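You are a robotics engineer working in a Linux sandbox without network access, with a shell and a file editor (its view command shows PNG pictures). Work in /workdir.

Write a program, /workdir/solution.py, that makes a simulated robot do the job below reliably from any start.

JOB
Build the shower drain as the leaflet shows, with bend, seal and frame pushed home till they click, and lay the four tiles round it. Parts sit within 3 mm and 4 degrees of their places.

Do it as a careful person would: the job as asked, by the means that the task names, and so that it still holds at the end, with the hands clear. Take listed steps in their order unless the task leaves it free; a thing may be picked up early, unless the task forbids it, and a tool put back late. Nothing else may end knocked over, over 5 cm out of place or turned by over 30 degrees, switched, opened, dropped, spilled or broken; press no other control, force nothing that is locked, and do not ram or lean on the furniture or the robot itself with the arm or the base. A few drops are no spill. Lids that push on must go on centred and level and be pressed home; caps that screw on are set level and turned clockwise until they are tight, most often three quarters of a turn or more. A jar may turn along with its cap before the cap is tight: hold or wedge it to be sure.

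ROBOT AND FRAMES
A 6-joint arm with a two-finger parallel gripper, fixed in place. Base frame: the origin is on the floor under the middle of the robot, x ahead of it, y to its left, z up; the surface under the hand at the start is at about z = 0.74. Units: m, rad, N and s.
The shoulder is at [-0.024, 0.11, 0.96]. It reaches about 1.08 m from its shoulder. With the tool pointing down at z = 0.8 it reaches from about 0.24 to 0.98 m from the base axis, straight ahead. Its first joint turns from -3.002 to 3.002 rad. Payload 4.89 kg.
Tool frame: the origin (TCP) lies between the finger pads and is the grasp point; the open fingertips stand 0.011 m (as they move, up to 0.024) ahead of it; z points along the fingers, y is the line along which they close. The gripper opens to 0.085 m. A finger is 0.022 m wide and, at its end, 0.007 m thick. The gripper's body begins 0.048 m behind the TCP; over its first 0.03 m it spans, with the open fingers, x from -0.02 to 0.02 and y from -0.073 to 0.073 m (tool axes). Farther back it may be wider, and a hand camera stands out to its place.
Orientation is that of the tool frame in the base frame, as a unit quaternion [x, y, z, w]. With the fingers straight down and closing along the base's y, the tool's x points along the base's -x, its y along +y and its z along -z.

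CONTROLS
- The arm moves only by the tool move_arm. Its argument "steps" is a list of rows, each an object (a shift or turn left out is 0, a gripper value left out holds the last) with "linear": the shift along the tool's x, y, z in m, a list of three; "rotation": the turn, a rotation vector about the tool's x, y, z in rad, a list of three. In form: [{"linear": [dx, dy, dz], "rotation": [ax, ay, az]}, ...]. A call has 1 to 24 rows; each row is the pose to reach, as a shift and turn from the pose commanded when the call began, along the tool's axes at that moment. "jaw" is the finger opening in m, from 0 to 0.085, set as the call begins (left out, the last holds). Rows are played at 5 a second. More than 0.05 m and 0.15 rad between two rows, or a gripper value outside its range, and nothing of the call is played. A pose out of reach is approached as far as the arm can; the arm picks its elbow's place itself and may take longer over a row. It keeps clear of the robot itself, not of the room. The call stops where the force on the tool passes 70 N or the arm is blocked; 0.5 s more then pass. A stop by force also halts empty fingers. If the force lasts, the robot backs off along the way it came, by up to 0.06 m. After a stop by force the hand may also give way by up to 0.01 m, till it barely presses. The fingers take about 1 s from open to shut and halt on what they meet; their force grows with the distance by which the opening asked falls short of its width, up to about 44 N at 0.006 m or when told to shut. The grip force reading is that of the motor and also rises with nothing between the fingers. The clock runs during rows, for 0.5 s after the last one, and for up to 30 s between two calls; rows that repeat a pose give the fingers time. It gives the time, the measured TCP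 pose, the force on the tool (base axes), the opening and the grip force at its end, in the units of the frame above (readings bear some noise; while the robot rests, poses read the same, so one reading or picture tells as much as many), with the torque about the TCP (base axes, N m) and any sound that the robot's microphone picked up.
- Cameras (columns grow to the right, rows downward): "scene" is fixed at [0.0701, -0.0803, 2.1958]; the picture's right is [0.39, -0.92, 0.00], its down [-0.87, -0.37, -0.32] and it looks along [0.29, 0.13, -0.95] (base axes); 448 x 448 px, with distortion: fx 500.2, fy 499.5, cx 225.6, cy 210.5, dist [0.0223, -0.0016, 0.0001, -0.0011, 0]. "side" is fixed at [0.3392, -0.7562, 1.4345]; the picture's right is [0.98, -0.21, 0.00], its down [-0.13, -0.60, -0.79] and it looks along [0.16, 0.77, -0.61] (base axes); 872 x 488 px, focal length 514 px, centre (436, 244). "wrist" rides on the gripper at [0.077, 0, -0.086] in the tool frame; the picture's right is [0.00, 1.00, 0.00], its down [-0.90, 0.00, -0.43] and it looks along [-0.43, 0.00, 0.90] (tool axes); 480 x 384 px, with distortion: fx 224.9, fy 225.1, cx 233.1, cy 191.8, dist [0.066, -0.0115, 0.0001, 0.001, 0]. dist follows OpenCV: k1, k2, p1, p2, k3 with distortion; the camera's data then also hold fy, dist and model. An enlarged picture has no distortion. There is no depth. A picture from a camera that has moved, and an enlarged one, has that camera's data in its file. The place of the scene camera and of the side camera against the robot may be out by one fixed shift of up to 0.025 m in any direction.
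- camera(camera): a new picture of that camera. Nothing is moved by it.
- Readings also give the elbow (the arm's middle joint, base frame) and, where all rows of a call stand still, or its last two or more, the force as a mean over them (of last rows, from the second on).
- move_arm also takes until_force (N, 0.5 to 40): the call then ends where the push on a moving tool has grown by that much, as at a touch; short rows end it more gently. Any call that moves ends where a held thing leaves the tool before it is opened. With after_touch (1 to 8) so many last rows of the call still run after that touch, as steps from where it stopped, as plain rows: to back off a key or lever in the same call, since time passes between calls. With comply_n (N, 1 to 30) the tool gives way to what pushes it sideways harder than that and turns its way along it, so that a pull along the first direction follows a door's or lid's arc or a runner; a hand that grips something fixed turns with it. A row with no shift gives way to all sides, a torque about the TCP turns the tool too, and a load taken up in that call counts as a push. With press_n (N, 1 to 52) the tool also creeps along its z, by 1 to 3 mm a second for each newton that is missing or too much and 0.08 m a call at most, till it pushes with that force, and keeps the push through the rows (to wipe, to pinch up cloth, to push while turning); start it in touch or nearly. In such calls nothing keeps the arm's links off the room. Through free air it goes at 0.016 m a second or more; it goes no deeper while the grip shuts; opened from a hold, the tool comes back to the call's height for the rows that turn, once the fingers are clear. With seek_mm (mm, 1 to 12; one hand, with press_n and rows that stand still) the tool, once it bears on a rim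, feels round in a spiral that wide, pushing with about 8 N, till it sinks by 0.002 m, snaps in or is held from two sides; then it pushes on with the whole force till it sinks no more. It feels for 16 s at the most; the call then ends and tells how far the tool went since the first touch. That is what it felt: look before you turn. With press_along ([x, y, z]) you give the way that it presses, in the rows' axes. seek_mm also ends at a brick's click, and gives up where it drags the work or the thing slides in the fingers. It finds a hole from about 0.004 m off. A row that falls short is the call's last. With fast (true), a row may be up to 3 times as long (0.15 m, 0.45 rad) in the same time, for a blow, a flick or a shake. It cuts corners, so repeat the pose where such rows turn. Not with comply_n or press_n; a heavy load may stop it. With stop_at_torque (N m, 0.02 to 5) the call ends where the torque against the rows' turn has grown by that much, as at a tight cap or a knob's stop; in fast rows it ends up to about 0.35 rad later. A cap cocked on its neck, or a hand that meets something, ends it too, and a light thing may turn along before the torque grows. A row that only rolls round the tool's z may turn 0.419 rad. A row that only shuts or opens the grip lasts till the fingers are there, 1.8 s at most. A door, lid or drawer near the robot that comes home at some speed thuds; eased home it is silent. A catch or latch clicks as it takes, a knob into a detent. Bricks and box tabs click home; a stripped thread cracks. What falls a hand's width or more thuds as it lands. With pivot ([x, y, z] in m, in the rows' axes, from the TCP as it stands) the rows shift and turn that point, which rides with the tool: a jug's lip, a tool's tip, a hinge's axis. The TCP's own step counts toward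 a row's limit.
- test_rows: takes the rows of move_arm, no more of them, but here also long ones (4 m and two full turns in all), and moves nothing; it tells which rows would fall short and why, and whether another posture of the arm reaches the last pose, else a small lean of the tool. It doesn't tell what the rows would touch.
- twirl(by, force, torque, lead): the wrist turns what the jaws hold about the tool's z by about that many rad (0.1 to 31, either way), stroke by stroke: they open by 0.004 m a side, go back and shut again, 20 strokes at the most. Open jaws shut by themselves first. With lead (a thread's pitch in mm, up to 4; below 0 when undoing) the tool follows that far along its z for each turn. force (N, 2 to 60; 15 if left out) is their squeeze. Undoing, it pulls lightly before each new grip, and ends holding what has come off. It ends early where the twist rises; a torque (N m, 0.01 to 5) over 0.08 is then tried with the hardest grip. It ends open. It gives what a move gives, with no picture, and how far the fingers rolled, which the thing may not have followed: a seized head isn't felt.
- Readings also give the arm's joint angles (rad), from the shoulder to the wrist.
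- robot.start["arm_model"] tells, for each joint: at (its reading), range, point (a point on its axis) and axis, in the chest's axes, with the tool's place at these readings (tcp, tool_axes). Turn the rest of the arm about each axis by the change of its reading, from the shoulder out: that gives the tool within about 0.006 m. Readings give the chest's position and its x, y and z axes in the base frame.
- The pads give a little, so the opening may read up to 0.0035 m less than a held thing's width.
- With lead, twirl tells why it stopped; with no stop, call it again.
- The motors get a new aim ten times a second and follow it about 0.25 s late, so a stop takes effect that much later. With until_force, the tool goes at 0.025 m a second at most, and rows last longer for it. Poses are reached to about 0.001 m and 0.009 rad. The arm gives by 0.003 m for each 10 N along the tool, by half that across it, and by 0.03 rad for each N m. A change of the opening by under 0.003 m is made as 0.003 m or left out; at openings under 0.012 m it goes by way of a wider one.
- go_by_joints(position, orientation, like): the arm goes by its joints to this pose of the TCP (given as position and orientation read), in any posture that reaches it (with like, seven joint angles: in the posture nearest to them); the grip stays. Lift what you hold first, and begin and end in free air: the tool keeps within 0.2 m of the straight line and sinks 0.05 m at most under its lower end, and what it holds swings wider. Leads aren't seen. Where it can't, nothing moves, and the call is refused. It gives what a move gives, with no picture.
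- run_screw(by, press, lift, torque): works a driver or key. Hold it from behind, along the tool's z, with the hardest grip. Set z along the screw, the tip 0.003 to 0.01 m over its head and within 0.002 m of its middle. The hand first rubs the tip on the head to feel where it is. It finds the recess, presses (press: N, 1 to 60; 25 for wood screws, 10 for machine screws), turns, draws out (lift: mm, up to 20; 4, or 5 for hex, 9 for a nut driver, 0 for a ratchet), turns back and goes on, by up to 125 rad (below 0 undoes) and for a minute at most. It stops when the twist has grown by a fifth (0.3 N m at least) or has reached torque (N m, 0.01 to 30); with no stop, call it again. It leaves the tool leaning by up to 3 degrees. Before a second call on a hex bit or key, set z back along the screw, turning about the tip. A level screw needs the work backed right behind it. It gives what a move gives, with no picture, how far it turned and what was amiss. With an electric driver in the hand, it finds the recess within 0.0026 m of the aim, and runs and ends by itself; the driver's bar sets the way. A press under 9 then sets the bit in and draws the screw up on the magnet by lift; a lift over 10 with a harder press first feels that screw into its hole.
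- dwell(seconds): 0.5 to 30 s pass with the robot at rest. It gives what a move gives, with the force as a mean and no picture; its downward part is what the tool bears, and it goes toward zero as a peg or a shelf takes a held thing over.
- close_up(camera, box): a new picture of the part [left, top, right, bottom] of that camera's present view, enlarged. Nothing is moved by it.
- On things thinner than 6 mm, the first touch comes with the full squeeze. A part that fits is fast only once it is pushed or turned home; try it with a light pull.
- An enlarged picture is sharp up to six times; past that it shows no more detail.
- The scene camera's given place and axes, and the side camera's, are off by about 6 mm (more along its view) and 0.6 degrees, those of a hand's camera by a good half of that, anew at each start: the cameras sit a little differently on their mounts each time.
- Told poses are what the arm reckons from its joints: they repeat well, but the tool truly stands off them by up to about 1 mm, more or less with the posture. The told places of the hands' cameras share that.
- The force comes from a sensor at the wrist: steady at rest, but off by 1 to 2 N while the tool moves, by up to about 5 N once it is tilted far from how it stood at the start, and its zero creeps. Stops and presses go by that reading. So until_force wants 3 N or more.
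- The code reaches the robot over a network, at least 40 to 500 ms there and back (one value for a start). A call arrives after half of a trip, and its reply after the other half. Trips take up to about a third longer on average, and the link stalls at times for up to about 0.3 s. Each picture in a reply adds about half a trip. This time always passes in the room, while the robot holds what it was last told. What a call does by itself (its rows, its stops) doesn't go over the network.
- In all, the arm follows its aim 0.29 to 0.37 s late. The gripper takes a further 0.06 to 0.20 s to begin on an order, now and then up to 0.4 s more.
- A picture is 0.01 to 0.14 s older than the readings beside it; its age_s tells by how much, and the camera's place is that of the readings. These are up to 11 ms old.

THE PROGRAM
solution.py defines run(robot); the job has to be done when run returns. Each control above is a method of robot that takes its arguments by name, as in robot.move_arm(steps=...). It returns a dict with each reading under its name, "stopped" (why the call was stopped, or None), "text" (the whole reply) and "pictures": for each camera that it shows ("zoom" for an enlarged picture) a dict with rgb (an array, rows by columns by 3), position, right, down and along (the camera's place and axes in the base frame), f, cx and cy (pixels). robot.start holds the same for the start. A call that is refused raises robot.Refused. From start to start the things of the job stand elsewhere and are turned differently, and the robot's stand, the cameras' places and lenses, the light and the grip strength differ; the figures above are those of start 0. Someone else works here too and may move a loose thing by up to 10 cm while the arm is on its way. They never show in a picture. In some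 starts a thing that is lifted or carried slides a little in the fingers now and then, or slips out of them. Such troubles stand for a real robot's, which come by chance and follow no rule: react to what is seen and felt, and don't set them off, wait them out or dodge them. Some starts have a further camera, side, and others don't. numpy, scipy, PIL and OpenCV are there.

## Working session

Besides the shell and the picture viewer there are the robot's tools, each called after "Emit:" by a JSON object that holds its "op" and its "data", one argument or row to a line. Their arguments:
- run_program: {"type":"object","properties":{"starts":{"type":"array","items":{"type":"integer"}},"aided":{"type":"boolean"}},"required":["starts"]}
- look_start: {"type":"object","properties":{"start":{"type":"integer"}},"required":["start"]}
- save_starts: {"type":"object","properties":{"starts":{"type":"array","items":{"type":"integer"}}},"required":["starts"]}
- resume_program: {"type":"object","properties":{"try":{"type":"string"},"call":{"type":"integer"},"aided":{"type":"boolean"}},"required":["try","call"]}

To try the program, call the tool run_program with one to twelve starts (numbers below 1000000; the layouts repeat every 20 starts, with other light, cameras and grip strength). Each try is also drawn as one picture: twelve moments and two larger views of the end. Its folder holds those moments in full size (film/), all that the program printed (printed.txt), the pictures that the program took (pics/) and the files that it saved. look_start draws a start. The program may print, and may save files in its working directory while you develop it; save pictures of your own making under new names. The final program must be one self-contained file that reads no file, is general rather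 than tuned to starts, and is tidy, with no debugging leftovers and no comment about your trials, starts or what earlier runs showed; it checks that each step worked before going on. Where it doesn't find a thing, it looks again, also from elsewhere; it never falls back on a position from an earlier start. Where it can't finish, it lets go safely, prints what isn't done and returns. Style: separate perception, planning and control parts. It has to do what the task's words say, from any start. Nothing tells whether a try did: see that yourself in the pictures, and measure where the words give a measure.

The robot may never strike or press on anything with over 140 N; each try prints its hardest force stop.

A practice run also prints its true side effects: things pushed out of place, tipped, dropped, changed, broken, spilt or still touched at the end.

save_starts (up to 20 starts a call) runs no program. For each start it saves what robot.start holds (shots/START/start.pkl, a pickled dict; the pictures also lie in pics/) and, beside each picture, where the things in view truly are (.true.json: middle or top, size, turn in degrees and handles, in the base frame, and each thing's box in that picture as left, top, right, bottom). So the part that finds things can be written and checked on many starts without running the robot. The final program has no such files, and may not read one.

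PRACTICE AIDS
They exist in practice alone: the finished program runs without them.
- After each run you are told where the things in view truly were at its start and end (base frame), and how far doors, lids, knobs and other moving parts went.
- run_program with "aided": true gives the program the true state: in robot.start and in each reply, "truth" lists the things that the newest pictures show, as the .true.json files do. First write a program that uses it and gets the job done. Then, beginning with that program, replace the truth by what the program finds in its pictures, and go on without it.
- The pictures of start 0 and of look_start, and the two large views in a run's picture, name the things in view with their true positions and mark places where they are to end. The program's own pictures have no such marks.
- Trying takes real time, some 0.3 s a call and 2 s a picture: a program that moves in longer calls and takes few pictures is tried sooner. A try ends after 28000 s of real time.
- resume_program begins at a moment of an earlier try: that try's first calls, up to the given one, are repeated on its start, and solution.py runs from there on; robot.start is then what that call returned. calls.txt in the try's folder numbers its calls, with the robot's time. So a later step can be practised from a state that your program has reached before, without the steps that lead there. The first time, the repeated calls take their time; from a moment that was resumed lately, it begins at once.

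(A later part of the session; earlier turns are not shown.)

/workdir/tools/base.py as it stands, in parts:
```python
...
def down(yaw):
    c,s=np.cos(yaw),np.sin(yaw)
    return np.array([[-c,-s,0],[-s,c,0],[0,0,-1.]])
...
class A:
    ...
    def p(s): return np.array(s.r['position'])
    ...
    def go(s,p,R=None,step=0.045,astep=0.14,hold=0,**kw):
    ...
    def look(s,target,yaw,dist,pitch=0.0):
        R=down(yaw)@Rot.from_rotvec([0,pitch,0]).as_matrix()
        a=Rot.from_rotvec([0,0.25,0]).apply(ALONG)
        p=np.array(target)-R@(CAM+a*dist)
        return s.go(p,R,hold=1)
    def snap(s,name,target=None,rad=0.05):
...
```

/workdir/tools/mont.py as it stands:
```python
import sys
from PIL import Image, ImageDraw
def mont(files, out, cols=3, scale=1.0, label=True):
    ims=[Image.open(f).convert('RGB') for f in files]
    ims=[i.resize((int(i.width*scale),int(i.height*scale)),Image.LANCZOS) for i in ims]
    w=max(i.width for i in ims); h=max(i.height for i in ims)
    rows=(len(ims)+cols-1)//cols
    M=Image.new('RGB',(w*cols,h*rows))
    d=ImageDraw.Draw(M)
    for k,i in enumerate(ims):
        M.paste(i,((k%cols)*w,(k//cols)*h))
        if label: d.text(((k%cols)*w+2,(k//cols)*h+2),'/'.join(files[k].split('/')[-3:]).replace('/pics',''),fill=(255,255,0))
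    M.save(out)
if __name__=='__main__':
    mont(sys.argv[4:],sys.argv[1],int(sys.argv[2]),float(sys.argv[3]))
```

View /workdir/tmp/a.png

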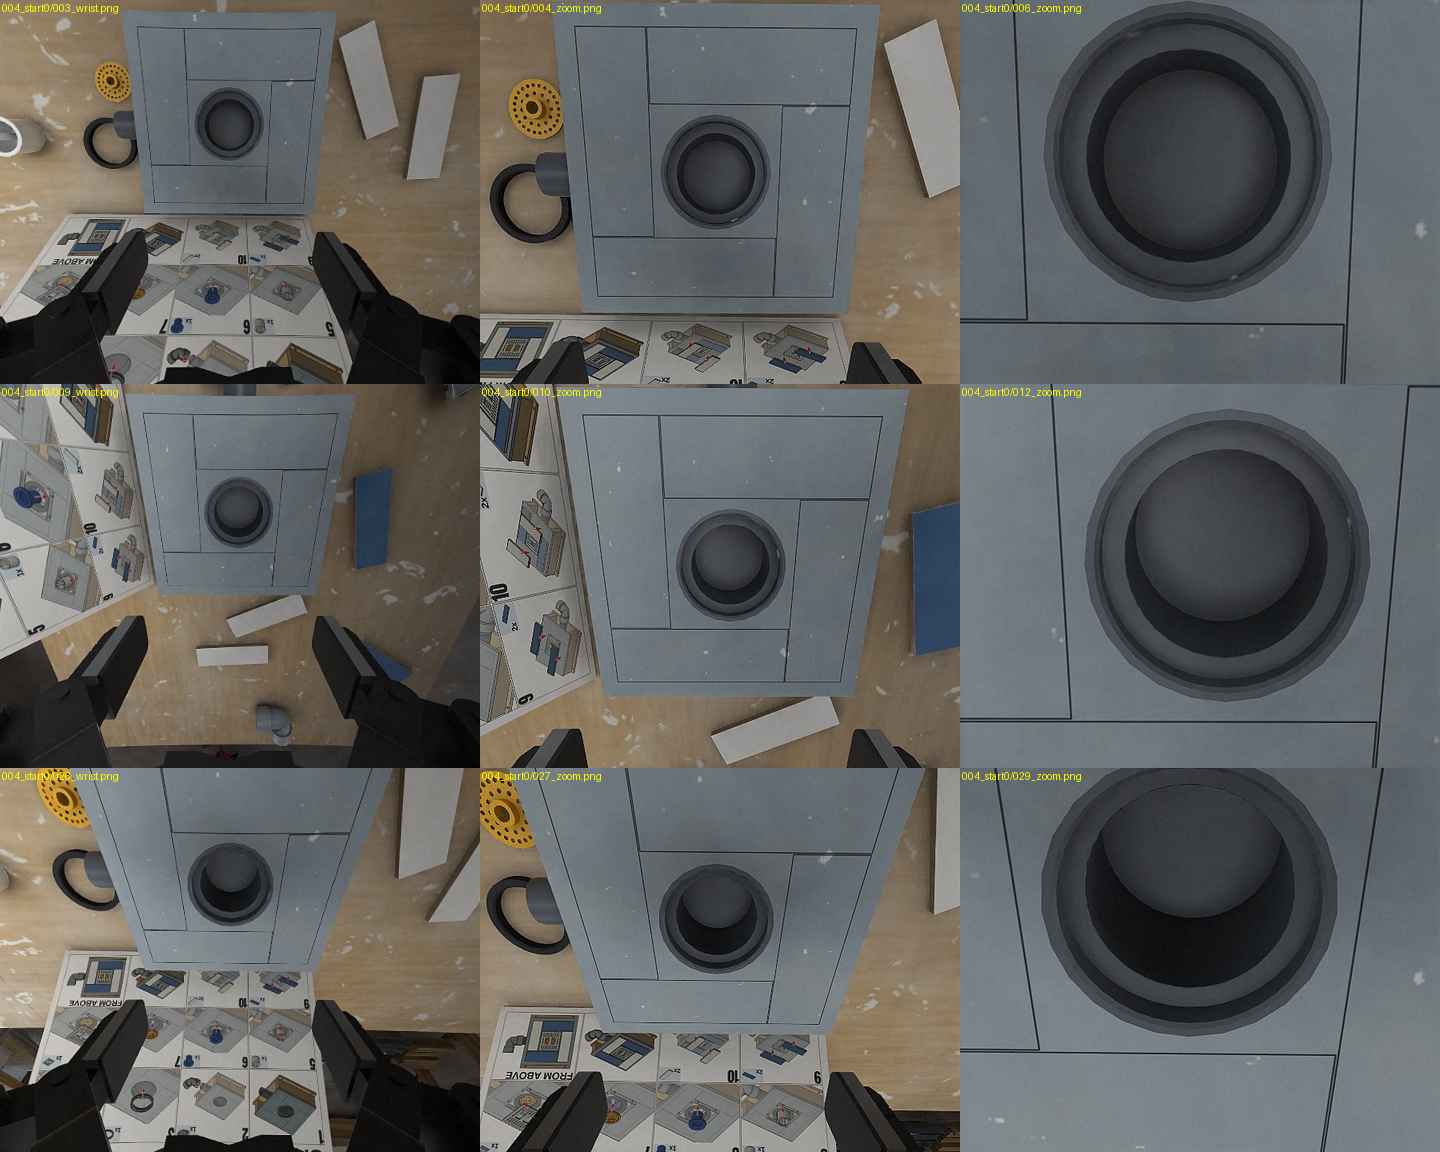

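```bash
cd /workdir && cat > tools/vis.py <<'E'
import numpy as np, cv2, pickle
from scipy.spatial.transform import Rotation as Rot
from scipy.optimize import least_squares
from scipy import ndimage
class Cam:
    def __init__(s,pic,corr=None):
        s.pic=pic; s.rgb=np.asarray(pic['rgb']); s.f=pic['f']; s.fy=pic.get('fy',s.f); s.cx=pic['cx']; s.cy=pic['cy']
        s.dist=np.array(pic.get('dist',[0]*5),float)
        R=np.column_stack([pic['right'],pic['down'],pic['along']]); u,_,v=np.linalg.svd(R); s.R0=u@v; s.p0=np.array(pic['position'],float)
        s.off=0.5
        s.set(np.zeros(6) if corr is None else corr)
    def set(s,c):
        s.p=s.p0+s.R0@c[:3]; s.R=s.R0@Rot.from_rotvec(c[3:6]).as_matrix(); return s
    def proj(s,P):
        q=(np.asarray(P,float)-s.p)@s.R; x=q[...,0]/q[...,2]; y=q[...,1]/q[...,2]
        k1,k2,p1,p2,k3=s.dist; r=x*x+y*y; g=1+r*(k1+r*(k2+r*k3))
        xd=x*g+2*p1*x*y+p2*(r+2*x*x); yd=y*g+p1*(r+2*y*y)+2*p2*x*y
        return np.stack([s.cx-s.off+s.f*xd,s.cy-s.off+s.fy*yd],-1)
    def ray(s,uv):
        K=np.array([[s.f,0,s.cx-s.off],[0,s.fy,s.cy-s.off],[0,0,1]])
        n=cv2.undistortPoints(np.array(uv,float).reshape(-1,1,2),K,s.dist).reshape(-1,2)
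        return np.c_[n,np.ones(len(n))]@s.R.T
    def onz(s,uv,z):
        d=s.ray(uv); return s.p+d*((z-s.p[2])/d[:,2])[:,None]
    def top(s,c,z,half,res,yaw=0):
        g=np.arange(-half,half,res)+res/2; X,Y=np.meshgrid(g,-g)
        cs,sn=np.cos(yaw),np.sin(yaw)
        P=np.stack([c[0]+cs*X-sn*Y,c[1]+sn*X+cs*Y,np.full_like(X,z)],-1)
        uv=s.proj(P).astype(np.float32)
        return cv2.remap(s.rgb,uv[...,0],uv[...,1],cv2.INTER_CUBIC)
def tri(obs):
    A=np.zeros((3,3)); b=np.zeros(3)
    for c,uv in obs:
        d=c.ray(uv)[0]; d/=np.linalg.norm(d); M=np.eye(3)-np.outer(d,d); A+=M; b+=M@c.p
    return np.linalg.solve(A,b)
def Rz(a): return Rot.from_rotvec([0,0,a]).as_matrix()
def save(f,im): cv2.imwrite(f,np.ascontiguousarray(im[...,::-1]))
E
cat > tmp/m.py <<'E'
import sys; sys.path.insert(0,'tools')
from vis import *
L=pickle.load(open('runs/004_start0/log.pkl','rb'))
Z=[Cam(l['zoom']) for l in L]
print([ (l['name'],l['zoom']['f'],np.round(l['box']),l['zoom']['cx'],l['zoom']['cy']) for l in L[:4]])
# corners
print(tri([(Z[0],(95,27)),(Z[2],(360,297))]),tri([(Z[0],(377,28)),(Z[2],(138,297))]),tri([(Z[0],(116,297)),(Z[2],(103,31))]))
print(tri([(Z[0],(95,27)),(Z[2],(402,33))]),tri([(Z[0],(377,28)),(Z[2],(360,297))]),tri([(Z[0],(354,297)),(Z[2],(138,297))]))
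print({t['name']:t for l in L for t in l['truth']}.keys())
E
python3 tmp/m.py
```

```text
[('board', 358.2, array([ 78.,  10., 388., 258.]), 242.0, 279.1), ('hole', 935.0, array([174.,  88., 291., 181.]), 244.6, 431.1), ('board', 359.8, array([ 78.,  10., 387., 257.]), 242.0, 281.9), ('hole', 935.0, array([175.,  87., 290., 180.]), 244.6, 433.2)]
[0.61369728 0.00754379 1.06235556] [0.64029816 0.00990065 1.11228903] [ 0.72784878 -0.07280216  0.84847785]
[ 0.53114025 -0.07315467  0.83828843] [0.53086609 0.12692924 0.83633169] [0.73470617 0.12978876 0.8293202 ]
dict_keys(['trap cup', 'dip tube', 'hair sieve', 'drain grate', 'blue floor tile', 'white floor tile', 'waste bend', 'lip seal', 'drain frame', 'shower drain leaflet', 'grate rest', 'rose cover', 'mortise lock', 'lock rest'])
```

```bash
cd /workdir && cat > tmp/cal.py <<'E'
import sys; sys.path.insert(0,'tools')
from vis import *
np.set_printoptions(precision=4,suppress=True,linewidth=150)
L=pickle.load(open('runs/004_start0/log.pkl','rb'))
def model(a,b):
    P=[];T=[]
    for k in range(4):
        R=Rz(k*np.pi/2)
        for t in np.arange(-0.096,0.097,0.004):
            P.append(R@[b,t,0]);T.append(R@[0,1,0])
        for t in np.arange(-0.044,0.045,0.004):
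            P.append(R@[a,t,0]);T.append(R@[0,1,0])
    return np.array(P),np.array(T)
def find(c,P,T,rng):
    uv=c.proj(P); t=c.proj(P+T*1e-3)-uv; t/=np.linalg.norm(t,axis=1)[:,None]; n=np.c_[-t[:,1],t[:,0]]
    g=np.log(c.rgb.astype(np.float32).mean(2)+10)
    s=np.arange(-rng-4,rng+4.01,0.25)
    pr=0
    for k in np.arange(-2,2.1,1):
        q=uv[:,None]+n[:,None]*s[None,:,None]+t[:,None]*k
        pr=pr+ndimage.map_coordinates(g,[q[...,1],q[...,0]],order=1,mode='nearest')/5
    r=ndimage.gaussian_filter1d(pr,4,order=2,axis=1)*16
    r[:,np.abs(s)>rng]=-1
    i=r.argmax(1); j=np.arange(len(i)); d=(r[j,i-1]-r[j,i+1])/(2*(r[j,i-1]-2*r[j,i]+r[j,i+1])-1e-9)
    ok=(r[j,i]>0.03)&(uv[:,0]>8)&(uv[:,0]<472)&(uv[:,1]>8)&(uv[:,1]<376)
    return uv+n*(s[i]+0.25*d)[:,None],n,ok
def fit(C,free,x):
    for rng in (12,6,3,2):
        def pts(x):
            P,T=model(x[4],x[5]); R=Rz(x[3]); return P@R.T+x[:3],T@R.T
        P,T=pts(x); M=[find(c.set(x[6:]),P,T,rng) for c in C]
        def res(y):
            z=x.copy(); z[free]=y; P,_=pts(z)
            return np.concatenate([((c.set(z[6:]).proj(P)-m[0])*m[1]).sum(1)[m[2]] for c,m in zip(C,M)])
        o=least_squares(res,x[free],loss='soft_l1',f_scale=0.3,x_scale=1e-3); x[free]=o.x
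    P,_=pts(x)
    print(x,[round(float(np.median(np.abs(((c.set(x[6:]).proj(P)-m[0])*m[1]).sum(1)[m[2]]))),2) for c,m in zip(C,M)])
    return x
if __name__=='__main__':
  for key in ('zoom','full'):
   for off in (0,0.5):
    C=[Cam(l[key]) for l in L if l['name']=='board']
    for c in C: c.off=off
    x=np.r_[0.632,0.028,0.83,0,0.0525,0.1025,np.zeros(6)]
    x=fit(C,[0,1,2,3],x)
    x=fit(C,list(range(12)),x)
  C=[Cam(l['zoom'],x[6:]) for l in L if l['name']=='board']
  x=fit(C,list(range(12)),x)
  np.save('tmp/x004.npy',x)
  for c in C: fit([c],[0,1,2,3],x.copy())
  for l in L[1:12:2]: fit([Cam(l['zoom'])],[0,1,3],x.copy())
E
python3 tmp/cal.py
```

```text
[ 0.628   0.026   0.8281 -0.0052  0.0525  0.1025  0.      0.      0.      0.      0.      0.    ] [1.29, 1.37, 0.96, 0.97, 0.99, 0.47]
[ 0.6294  0.028   0.8214  0.0093  0.0521  0.1042  0.0015  0.0009  0.0051  0.0077  0.0084 -0.0128] [0.17, 0.09, 0.13, 0.07, 0.14, 0.12]
[ 0.6283  0.0266  0.8273 -0.0058  0.0525  0.1025  0.      0.      0.      0.      0.      0.    ] [0.91, 1.66, 0.59, 0.79, 0.63, 0.9]
[ 0.6294  0.028   0.8213  0.0096  0.0521  0.1043  0.0011  0.0005  0.0051  0.0079  0.0083 -0.013 ] [0.17, 0.08, 0.15, 0.06, 0.12, 0.11]
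[ 0.6279  0.0259  0.8277 -0.0065  0.0525  0.1025  0.      0.      0.      0.      0.      0.    ] [0.94, 1.6, 1.47, 0.98, 0.78, 0.67]
[ 0.6294  0.0279  0.8215  0.0135  0.0521  0.1043  0.0014  0.0009  0.0047  0.0069  0.0104 -0.0171] [0.19, 0.12, 0.15, 0.07, 0.12, 0.1]
[ 0.6284  0.0266  0.8277 -0.0052  0.0525  0.1025  0.      0.      0.      0.      0.      0.    ] [1.06, 1.52, 1.03, 1.64, 1.01, 0.81]
[ 0.6294  0.028   0.8215  0.0108  0.0521  0.1044  0.0013  0.0009  0.0047  0.0086  0.008  -0.0148] [0.19, 0.11, 0.16, 0.07, 0.1, 0.1]
[ 0.6294  0.028   0.8213  0.0096  0.0521  0.1043  0.0011  0.0005  0.0051  0.0079  0.0083 -0.013 ] [0.17, 0.08, 0.15, 0.06, 0.12, 0.11]
[ 0.6294  0.0278  0.8214  0.0098  0.0521  0.1043  0.0011  0.0005  0.0051  0.0079  0.0083 -0.013 ] [0.05]
[ 0.6293  0.0281  0.8214  0.0094  0.0521  0.1043  0.0011  0.0005  0.0051  0.0079  0.0083 -0.013 ] [0.05]
[ 0.6295  0.0279  0.8216  0.0098  0.0521  0.1043  0.0011  0.0005  0.0051  0.0079  0.0083 -0.013 ] [0.04]
[ 0.6294  0.0281  0.8215  0.01    0.0521  0.1043  0.0011  0.0005  0.0051  0.0079  0.0083 -0.013 ] [0.05]
[ 0.6293  0.028   0.8211  0.0088  0.0521  0.1043  0.0011  0.0005  0.0051  0.0079  0.0083 -0.013 ] [0.07]
[ 0.6294  0.0281  0.8211  0.0095  0.0521  0.1043  0.0011  0.0005  0.0051  0.0079  0.0083 -0.013 ] [0.05]
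[ 0.6293  0.0277  0.8213  0.0101  0.0521  0.1043  0.0011  0.0005  0.0051  0.0079  0.0083 -0.013 ] [0.03]
[ 0.6293  0.028   0.8213  0.0092  0.0521  0.1043  0.0011  0.0005  0.0051  0.0079  0.0083 -0.013 ] [0.04]
[ 0.6295  0.0278  0.8213  0.0102  0.0521  0.1043  0.0011  0.0005  0.0051  0.0079  0.0083 -0.013 ] [0.09]
[ 0.6295  0.028   0.8213  0.01    0.0521  0.1043  0.0011  0.0005  0.0051  0.0079  0.0083 -0.013 ] [0.07]
[ 0.6291  0.028   0.8213  0.0091  0.0521  0.1043  0.0011  0.0005  0.0051  0.0079  0.0083 -0.013 ] [0.16]
[ 0.6292  0.028   0.8213  0.0092  0.0521  0.1043  0.0011  0.0005  0.0051  0.0079  0.0083 -0.013 ] [0.08]
```

```bash
cd /workdir && cat > tmp/m.py <<'E'
import sys; sys.path.insert(0,'tools')
from vis import *
np.set_printoptions(precision=4,suppress=True,linewidth=150)
L=pickle.load(open('runs/004_start0/log.pkl','rb'))
x=np.load('tmp/x004.npy')
def cams(n): return [Cam(l['zoom'],x[6:]) for l in L if l['name']==n]
def rzmap(C,c,rs,zs):
    th=np.linspace(0,2*np.pi,120,endpoint=False)
    out=[]
    for cam in C:
        g=np.log(cv2.GaussianBlur(cam.rgb.astype(np.float32),(0,0),0.7)+10)
        P=np.stack([c[0]+rs[None,:,None]*np.cos(th)+0*zs[:,None,None],c[1]+rs[None,:,None]*np.sin(th)+0*zs[:,None,None],zs[:,None,None]+0*rs[None,:,None]*th],-1)
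        uv=cam.proj(P)
        v=np.stack([ndimage.map_coordinates(g[...,k],[uv[...,1],uv[...,0]],order=1,mode='nearest') for k in range(3)],-1)
        d=np.linalg.norm(np.gradient(v,axis=1),axis=-1)
        out.append(np.sqrt(np.minimum(d,0.15)).mean(2))
    return np.mean(out,0)
from scipy.optimize import minimize
for n,c,z0,z1,r1 in [('hole',x[:2],0.74,0.83,0.05),('lip seal',(0.659,-0.164),0.735,0.76,0.045),('trap cup',(0.65,-0.293),0.735,0.81,0.03),('dip tube',(0.636,-0.391),0.735,0.79,0.03),('hair sieve',(0.568,-0.15),0.735,0.76,0.03),('drain frame',(0.363,-0.164),0.735,0.79,0.05)]:
    C=cams(n); rs=np.arange(0.002,r1,0.0002); zs=np.arange(z0,z1,0.0005)
    f=lambda c:-np.sort(rzmap(C,c,rs,zs[::2]).ravel())[-10:].mean()
    if n!='hole':
        c=minimize(f,c,method='Nelder-Mead',options=dict(initial_simplex=np.array(c)+[[0,0],[.0006,0],[0,.0006]],maxfev=25)).x
    M=rzmap(C,c,rs,zs)
    pk=(M==ndimage.maximum_filter(M,(7,5)))
    I=np.argwhere(pk); I=I[np.argsort(-M[pk])][:9]
    print(n,c,[(round(rs[j]*1000,1).item(),round(zs[i]*1000-740,1).item(),round(M[i,j].item(),2)) for i,j in I])
ims=[cams('waste bend')[0].top((0.536,0.534),0.765,0.06,0.0002,np.radians(3)),cams('drain grate')[0].top((0.418,-0.327),0.763,0.06,0.0002,np.radians(-82)),cams('drain frame')[0].top((0.363,-0.164),0.78,0.06,0.0002,np.radians(-58)),cams('board')[0].top(x[:2],x[2],0.15,0.0005,x[3])]
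for im in ims:
    for k in range(0,600,50):
        for j in range(0,600,50): cv2.circle(im,(k,j),1,(255,0,0),-1)
save('tmp/a.png',np.vstack([np.hstack(ims[:2]),np.hstack(ims[2:])]))
E
python3 tmp/m.py
```

```text
hole [0.6294 0.028 ] [(33.2, 68.5, 0.38), (44.8, 81.0, 0.35), (40.4, 80.0, 0.32), (42.0, 81.0, 0.32), (33.0, 15.5, 0.3), (40.4, 69.5, 0.29), (41.6, 75.0, 0.23), (39.2, 89.5, 0.23), (31.2, 34.0, 0.2)]
lip seal [ 0.6581 -0.1631] [(39.8, 11.5, 0.37), (32.6, -0.5, 0.34), (31.4, 8.0, 0.31), (31.0, 12.0, 0.31), (33.8, 12.0, 0.3), (32.2, 10.0, 0.3), (41.0, 4.0, 0.3), (36.2, -5.0, 0.29), (41.8, -0.5, 0.28)]
trap cup [ 0.6493 -0.2915] [(27.4, 44.0, 0.38), (22.0, 44.0, 0.37), (5.0, 63.0, 0.35), (25.8, 3.5, 0.28), (28.4, 36.5, 0.27), (29.0, 32.0, 0.26), (22.8, 36.5, 0.26), (21.4, 51.0, 0.26), (6.0, 20.0, 0.26)]
dip tube [ 0.6353 -0.3901] [(14.4, 38.0, 0.39), (14.4, 37.5, 0.39), (27.2, 41.5, 0.39), (14.6, 34.0, 0.32), (16.8, 0.5, 0.31), (18.4, 42.0, 0.3), (12.6, 35.5, 0.29), (14.6, -4.0, 0.29), (27.8, 36.0, 0.29)]
hair sieve [ 0.5671 -0.1484] [(5.8, 11.5, 0.39), (27.0, 2.5, 0.39), (9.2, 11.5, 0.33), (9.4, 3.0, 0.33), (5.4, 5.5, 0.32), (5.4, 3.5, 0.31), (5.6, -3.0, 0.31), (6.2, -2.0, 0.3), (8.8, 20.0, 0.3)]
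drain frame [ 0.3622 -0.1626] [(42.4, 32.5, 0.38), (27.8, 30.5, 0.31), (26.4, -2.0, 0.29), (39.4, 49.0, 0.28), (22.6, 36.5, 0.27), (25.2, 11.0, 0.27), (22.2, 40.0, 0.27), (40.6, 42.5, 0.27), (46.6, 9.5, 0.27)]
```

View /workdir/tmp/a.png

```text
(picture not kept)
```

```bash
cd /workdir
cat tools/base.py > solution.py; cat >> solution.py <<'E'
def side(robot,P,rad,cam='side'):
    c=robot.start['pictures'][cam]; H,W=c['rgb'].shape[:2]
    v=np.array(P)-c['position']; z=v@c['along']
    u=c['cx']+c['f']*(v@c['right'])/z; w=c['cy']+c['f']*(v@c['down'])/z; h=c['f']*rad/z
    return robot.close_up(camera=cam,box=[int(max(0,u-h*W/H)),int(max(0,w-h)),int(min(W,u+h*W/H)),int(min(H,w+h))])['pictures']['zoom']
def run(robot):
    a=A(robot)
    a.go([0.5,-0.15,1.05])
    S=[0.631,-0.11,0.78]
    for yaw,d,pitch in [(1.57,0.25,-0.6),(0.8,0.25,-0.4),(0,0.25,0.18),(0,0.25,-0.5)]:
        r=a.look(S,yaw,d,pitch); print(r['position'],r['stopped'],r['joint angles'])
        a.snap('spigot',S,0.05)
    a.go([0.45,-0.3,1.2],down(np.pi/2-0.2)@Rot.from_rotvec([0,0.4,0]).as_matrix())
    for j in (0.085,0.055,0.02,0.0):
        r=robot.move_arm(steps=[{}],jaw=j); print(j,r['t'],r['opening'],r['grip_force'])
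        a.r=r
        o=a.snap('fingers'); o['opening']=r['opening']; o['side']=dict(side(robot,a.p+[0,0,0.06],0.11))
    a.go([0.45,-0.3,1.2],down(-0.2)@Rot.from_rotvec([-0.4,0,0]).as_matrix())
    o=a.snap('fingers'); o['opening']=r['opening']; o['side']=dict(side(robot,a.p+[0,0,0.06],0.11))
    P=np.array([0.63,0.03,0.92])
    for k in range(4):
        r=a.go(P,down(0)); print(r['t'],np.round(a.p-P,4),r['orientation'],r['ft_force'])
    r=robot.dwell(seconds=1); print(r['text'])
    for d in [0.0003]*6+[-0.0003]*6:
        r=robot.move_arm(steps=[dict(linear=[d,d,d])]); print(r['t'],np.round(r['position']-P,4),r['orientation'],r['ft_force'])
    print(robot.test_rows(steps=[dict(linear=[-0.5,0,0])]))
    a.r=r
    a.go([0.56,0.03,0.86],down(0))
    r=a.go([0.56,0.03,0.83],down(0),step=0.002,until_force=4); print(r['text'])
    r=robot.dwell(seconds=1); print(r['text'])
    r=robot.move_arm(steps=[dict(linear=[0,0,-0.01])]); print(r['text'])
    for j in (0.02,0.04,0.06,0.085):
        a.r=robot.move_arm(steps=[{}],jaw=j)
        r=a.go([0.56,0.03,0.825],down(0),step=0.0015,until_force=4); print(j,r['opening'],r['position'],r['ft_force'],r['stopped'])
        r=robot.move_arm(steps=[dict(linear=[0,0,-0.005])]); print(r['position'],r['ft_force'])
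    a.save()
E
```

```text
(no output)
```

Emit:
{"op": "run_program", "data": {
  "starts": [0],
  "aided": true
}}

```text
start 0: the program ran to its end; ended at 70 s after 63 calls; force stops 0; side effects: none; picture: runs/005_start0/film.png
truly, at the start (base frame, m): trap cup middle [0.65, -0.293, 0.772], turned 42.0 degrees; dip tube middle [0.636, -0.391, 0.761], turned 81.0 degrees; hair sieve middle [0.568, -0.15, 0.746], turned -88.0 degrees; drain grate middle [0.418, -0.327, 0.76], turned -82.0 degrees; blue floor tile middle [0.321, 0.36, 0.745], turned -32.0 degrees; white floor tile middle [0.57, 0.236, 0.745], turned 25.0 degrees; blue floor tile middle [0.412, 0.056, 0.745], turned 104.0 degrees; white floor tile middle [0.637, 0.339, 0.745], turned 3.0 degrees; waste bend middle [0.536, 0.534, 0.765], turned 48.0 degrees; lip seal middle [0.659, -0.164, 0.746], turned -95.0 degrees; drain frame middle [0.363, -0.164, 0.76], turned -58.0 degrees
truly, at the end (base frame, m): trap cup middle [0.65, -0.293, 0.772], turned 42.0 degrees; dip tube middle [0.636, -0.391, 0.761], turned 81.0 degrees; hair sieve middle [0.568, -0.15, 0.746], turned -88.0 degrees; drain grate middle [0.418, -0.327, 0.76], turned -82.0 degrees; blue floor tile middle [0.321, 0.36, 0.745], turned -32.0 degrees; white floor tile middle [0.57, 0.236, 0.745], turned 25.0 degrees; blue floor tile middle [0.412, 0.056, 0.745], turned 104.0 degrees; white floor tile middle [0.637, 0.339, 0.745], turned 3.0 degrees; waste bend middle [0.536, 0.534, 0.765], turned 48.0 degrees; lip seal middle [0.659, -0.164, 0.746], turned -95.0 degrees; drain frame middle [0.363, -0.164, 0.76], turned -58.0 degrees; shower drain leaflet middle [0.878, -0.045, 0.873], turned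 -90.0 degrees; grate rest middle [0.418, -0.327, 0.749], turned -82.0 degrees
[0.418, -0.327, 0.749], 'size': [0.08, 0.07, 0.018], 'yaw': -82.0, 'tilt': 0, 'foot_top_z': [0.74, 0.758]}], 'pictures': {}}
t: 49.3
position: [0.5606, 0.0302, 0.8459]
orientation: [0.0, 1.0, 0.002, -0.003]
ft_force: [-0.4, -0.2, 0.9]
torque: [0.05, -0.05, 0.01]
opening: 0.0
grip_force: 32.5
joint angles: [-0.211, 0.265, 0.0, 2.107, 2.367, 1.569, -0.211]
elbow: [0.1713, -0.017, 1.3701]
joints allow a turn about the tool's z of: [3.142, -2.793]
chest position: [0.0001, 0.0001, 0.96]
chest axes: [[1.0, 0.0, 0.0], [0.0, 1.0, 0.0], [0.0, 0.0, 1.0]]
stopped in row 10: the force on the tool changed by as much as was asked; the commanded pose now lies on the row's line, as far along as the tool got
t: 50.9
position: [0.5606, 0.0302, 0.8459]
orientation: [0.0, 1.0, 0.002, -0.003]
ft_force: [0.1, 0.0, 0.4]
mean force: [0.0, -0.09, 0.49]
torque: [0.0, 0.01, 0.01]
opening: 0.0
grip_force: 32.2
joint angles: [-0.211, 0.265, 0.0, 2.107, 2.367, 1.569, -0.211]
elbow: [0.1713, -0.017, 1.3701]
chest position: [0.0001, 0.0001, 0.96]
chest axes: [[1.0, 0.0, 0.0], [0.0, 1.0, 0.0], [0.0, 0.0, 1.0]]
t: 51.8
position: [0.5605, 0.0302, 0.8555]
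orientation: [0.0, 1.0, 0.002, -0.003]
ft_force: [-0.2, -0.1, -0.3]
torque: [0.04, -0.01, 0.01]
opening: 0.0
grip_force: 32.5
joint angles: [-0.211, 0.248, 0.0, 2.098, 2.34, 1.569, -0.211]
elbow: [0.1631, -0.015, 1.372]
joints allow a turn about the tool's z of: [3.142, -2.793]
chest position: [0.0001, 0.0001, 0.96]
chest axes: [[1.0, 0.0, 0.0], [0.0, 1.0, 0.0], [0.0, 0.0, 1.0]]
0.02 0.02 [0.5609, 0.0305, 0.8462] [-0.3, -0.2, 0.5] stopped in row 9: the force on the tool changed by as much as was asked; the commanded pose now lies on the row's line, as far along as the tool got
[0.5604, 0.0306, 0.8513] [-0.1, 0.1, 0.2]
0.04 0.04 [0.5599, 0.0303, 0.8443] [-0.1, 0.3, 0.1] stopped in row 7: the force on the tool changed by as much as was asked; the commanded pose now lies on the row's line, as far along as the tool got
[0.5597, 0.0302, 0.8491] [0.2, -0.4, -0.2]
0.06 0.06 [0.5597, 0.0304, 0.8409] [-0.2, -0.1, 0.2] stopped in row 8: the force on the tool changed by as much as was asked; the commanded pose now lies on the row's line, as far along as the tool got
[0.5608, 0.0305, 0.8455] [-0.1, 0.3, -0.2]
0.085 0.0848 [0.5604, 0.0305, 0.8329] [-0.3, 0.1, 0.5] stopped in row 11: the force on the tool changed by as much as was asked; the commanded pose now lies on the row's line, as far along as the tool got
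[0.5604, 0.0306, 0.8383] [0.0, 0.1, -0.5]
```

```bash
cd /workdir && head -40 runs/005_start0/printed.txt | cut -c1-330; cat > tmp/m.py <<'E'
import sys; sys.path.insert(0,'tools')
from vis import *
L=pickle.load(open('runs/005_start0/log.pkl','rb'))
r1=np.hstack([l['zoom']['rgb'] for l in L[:4]])
r2=np.hstack([l['full']['rgb'] for l in L[4:8]])
r3=np.hstack([cv2.resize(l['side']['rgb'][:,192:680],(384,384)) for l in L[4:9]])
im=np.vstack([r1,r2,r3]); im=(255*(im/255.)**0.65).astype(np.uint8)
save('tmp/a.png',im)
E
python3 tmp/m.py
```

```text
[0.6308, -0.1759, 0.9281] None [-0.707, 0.471, 0.0, 1.546, 1.597, 1.129, -2.375]
[0.6064, -0.135, 0.9378] None [-0.661, 0.19, 0.0, 1.983, 2.224, 1.169, -1.447]
[0.6873, -0.1103, 0.9305] None [-0.36, 0.504, 0.0, 1.45, 1.782, 1.639, -0.354]
[0.5803, -0.1095, 0.9345] None [-0.592, 0.072, 0.0, 2.293, 2.791, 1.295, -0.532]
0.085 18.1 0.0852 0.0
0.055 19.9 0.0552 0.1
0.02 21.8 0.0204 0.0
0.0 23.3 0.0 33.0
30.3 [-0.0008  0.0019  0.0024] [0.0, 1.0, 0.003, 0.001] [-0.2, 0.3, 0.2]
31.2 [ 0.0002 -0.0006 -0.0004] [0.0, 1.0, 0.003, 0.0] [-0.2, 0.0, 0.2]
32.0 [-0.0003  0.0003 -0.0004] [0.0, 1.0, -0.003, -0.002] [-0.2, 0.0, 0.2]
32.9 [-0.0004  0.0004  0.0006] [0.0, 1.0, -0.001, 0.002] [-0.5, 0.1, 0.0]
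t: 34.5
position: [0.6298, 0.0303, 0.9207]
orientation: [0.0, 1.0, -0.001, 0.002]
ft_force: [-0.3, 0.2, -0.1]
mean force: [-0.29, 0.01, -0.05]
torque: [-0.01, -0.02, 0.03]
opening: 0.0
grip_force: 33.0
joint angles: [-0.183, 0.286, 0.0, 1.836, 2.126, 1.573, -0.183]
elbow: [0.1789, -0.0151, 1.3679]
chest position: [0.0001, 0.0001, 0.96]
chest axes: [[1.0, 0.0, 0.0], [0.0, 1.0, 0.0], [0.0, 0.0, 1.0]]
35.4 [-0.0002  0.0003  0.0007] [0.0, 1.0, -0.001, 0.002] [-0.1, -0.1, -0.2]
36.3 [-0.0004  0.0002 -0.0005] [0.0, 1.0, -0.001, 0.002] [-0.1, -0.2, 0.3]
37.2 [-0.0008  0.0011 -0.0003] [0.0, 1.0, -0.001, 0.002] [-0.4, -0.4, 0.3]
38.1 [-0.0007  0.0011 -0.0003] [0.0, 1.0, -0.001, 0.002] [-0.2, -0.4, 0.5]
39.0 [-0.0009  0.0012 -0.0014] [0.0, 1.0, -0.001, 0.002] [0.0, -0.3, 0.3]
39.9 [-0.0013  0.0023 -0.0014] [0.0, 1.0, -0.001, 0.002] [-0.2, 0.2, 0.4]
40.8 [-0.0013  0.0023 -0.0014] [0.0, 1.0, -0.001, 0.002] [-0.2, 0.1, 0.4]
41.6 [-0.0006  0.0012 -0.0003] [0.0, 1.0, -0.001, 0.002] [-0.2, -0.1, 0.1]
42.5 [-0.0006  0.0012 -0.0004] [0.0, 1.0, -0.001, 0.002] [-0.2, -0.2, 0.2]
43.4 [-0.0003  0.0004 -0.0004] [0.0, 1.0, -0.001, 0.002] [-0.2, -0.3, 0.2]
44.3 [-0.0003  0.0004  0.0007] [0.0, 1.0, -0.001, 0.002] [-0.2, -0.2, 0.1]
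45.2 [-0.0002 -0.0007  0.0006] [0.0, 1.0, -0.001, 0.002] [-0.3, 0.0, 0.3]
{'stopped': None, 'text': 'would fall short: row 1 (row 1: joint 3 at its end (1 is at the shoulder); short by 0.168 m and 0.0 rad; no clear posture reaches the last pose from here)', 'would fall short': 'row 1 (row 1: joint 3 at its end (1 is at the shoulder); short by 0.168 m and 0.0 rad; no clear posture reaches the last pose
t: 49.3
position: [0.5606, 0.0302, 0.8459]
orientation: [0.0, 1.0, 0.002, -0.003]
```

View /workdir/tmp/a.png

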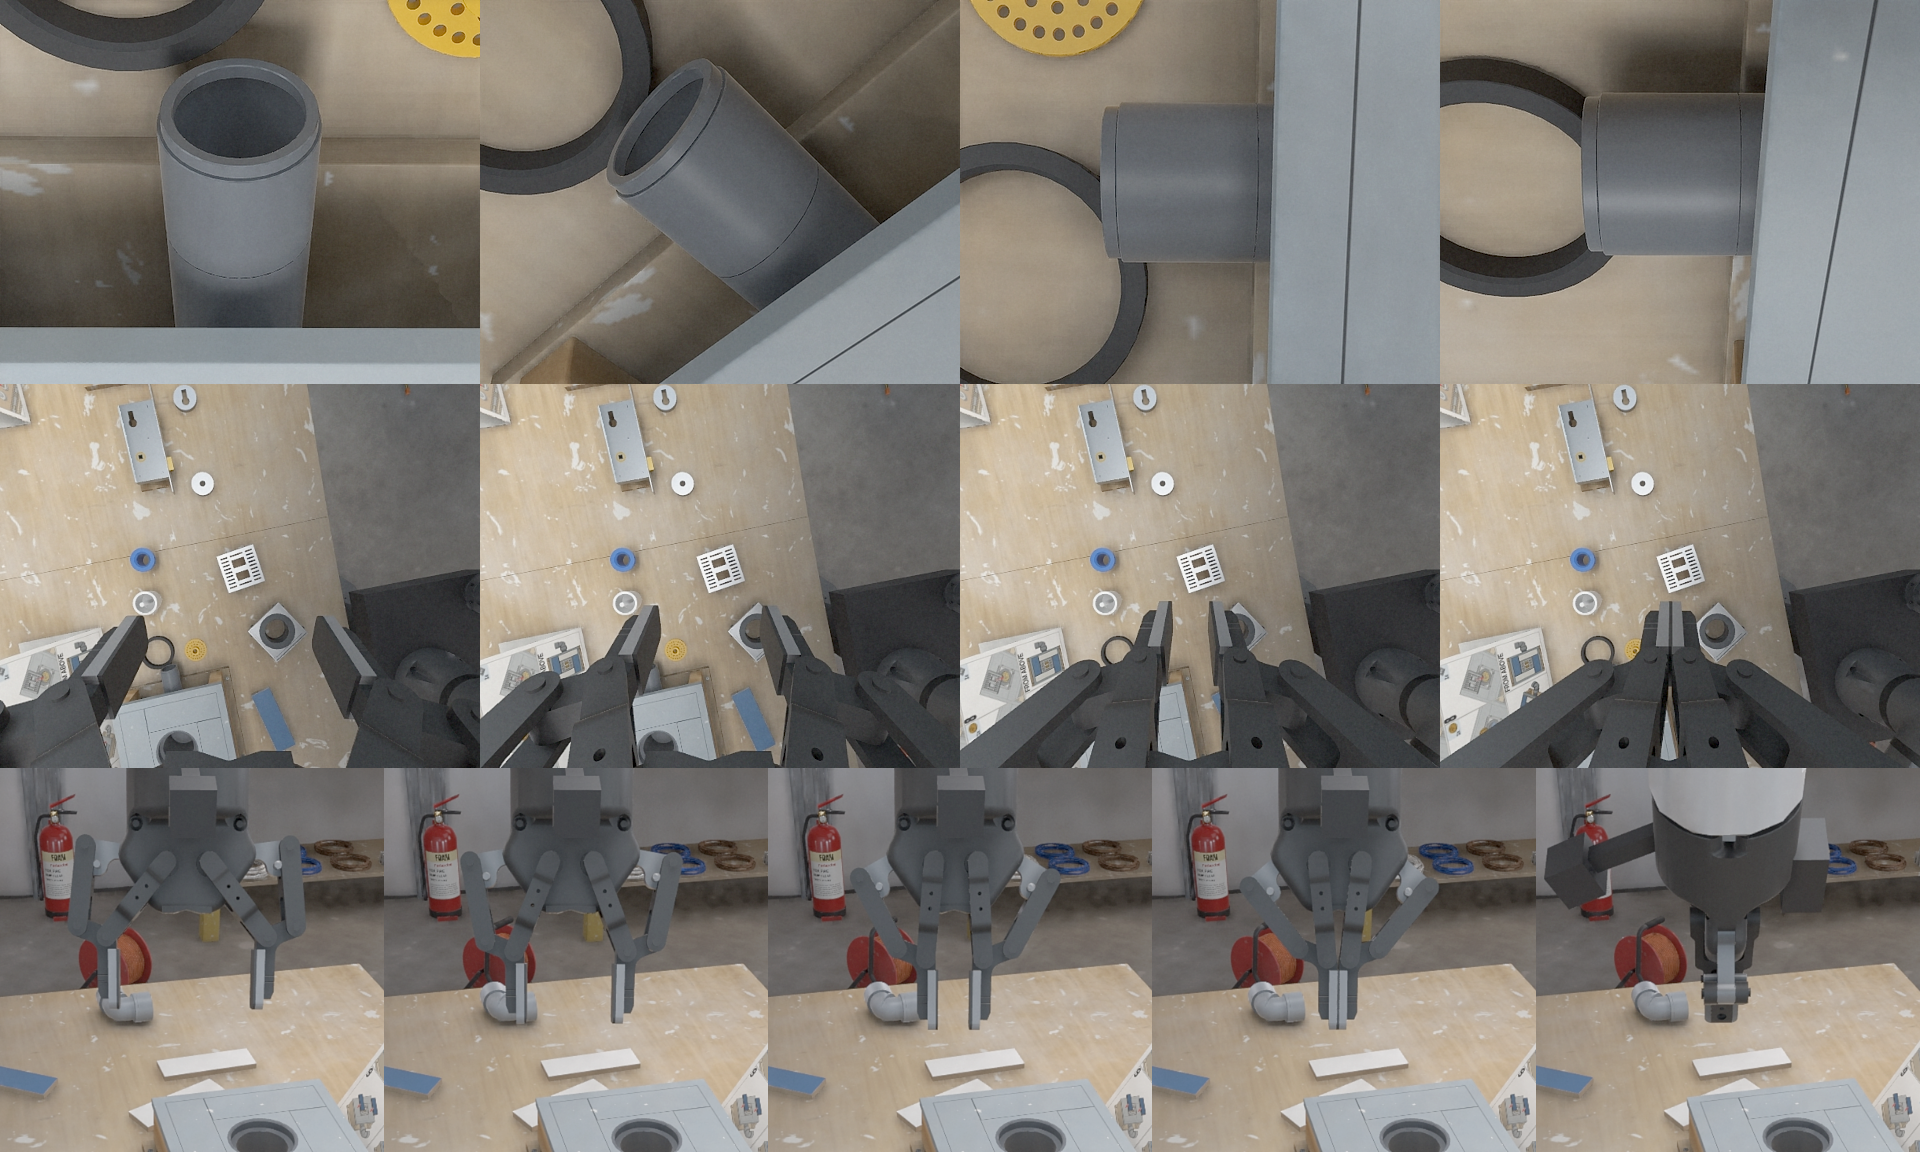

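```bash
cd /workdir && cat > tmp/m.py <<'E'
import sys; sys.path.insert(0,'tools')
from vis import *
np.set_printoptions(precision=4,suppress=True,linewidth=150)
L=pickle.load(open('runs/005_start0/log.pkl','rb'))
x=np.load('tmp/x004.npy'); x[6:9]+=np.array([0,0.43,-0.9])*0.0007; x[2]+=0.0007
C=[Cam(l['zoom'],x[6:]) for l in L[:4]]
R=Rz(x[3]-np.pi/2)
G=[]
for c in C:
    g=np.log(c.rgb.astype(np.float32).mean(2)+10); G.append(np.sqrt(ndimage.gaussian_gradient_magnitude(g,1.2)))
th=np.linspace(0,2*np.pi,90)
def sc(p):
    P=np.c_[np.full_like(th,p[0]),p[1]+p[3]*np.cos(th),p[2]+p[3]*np.sin(th)]@R.T+[x[0],x[1],0.74]
    s=0
    for c,g in zip(C[:2],G):
        uv=c.proj(P); s+=ndimage.map_coordinates(g,[uv[:,1],uv[:,0]],order=1).mean()
    return -s
from scipy.optimize import minimize
p=tri([(C[0],(240,118)),(C[1],(185,121))]); p=(p-[x[0],x[1],0.74])@R; print(p)
for r in (0.016,0.019):
    x0=np.r_[p,r]
    o=minimize(sc,x0,method='Nelder-Mead',options=dict(initial_simplex=np.vstack([x0,x0+np.eye(4)*5e-4]),xatol=1e-5)); print(o.x,o.fun)
print((C[2].onz([(230,103),(230,262)],0.74+p[2])-x[:3])@R)
E
python3 tmp/m.py
```

```text
[ 0.1576 -0.0019  0.0356]
[ 0.1598 -0.0012  0.0364  0.0159] -0.729119598865509
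[ 0.1611 -0.0028  0.0378  0.0173] -0.5701940059661865
[[ 0.1383 -0.0214 -0.0465]
 [ 0.1381  0.0186 -0.0465]]
```

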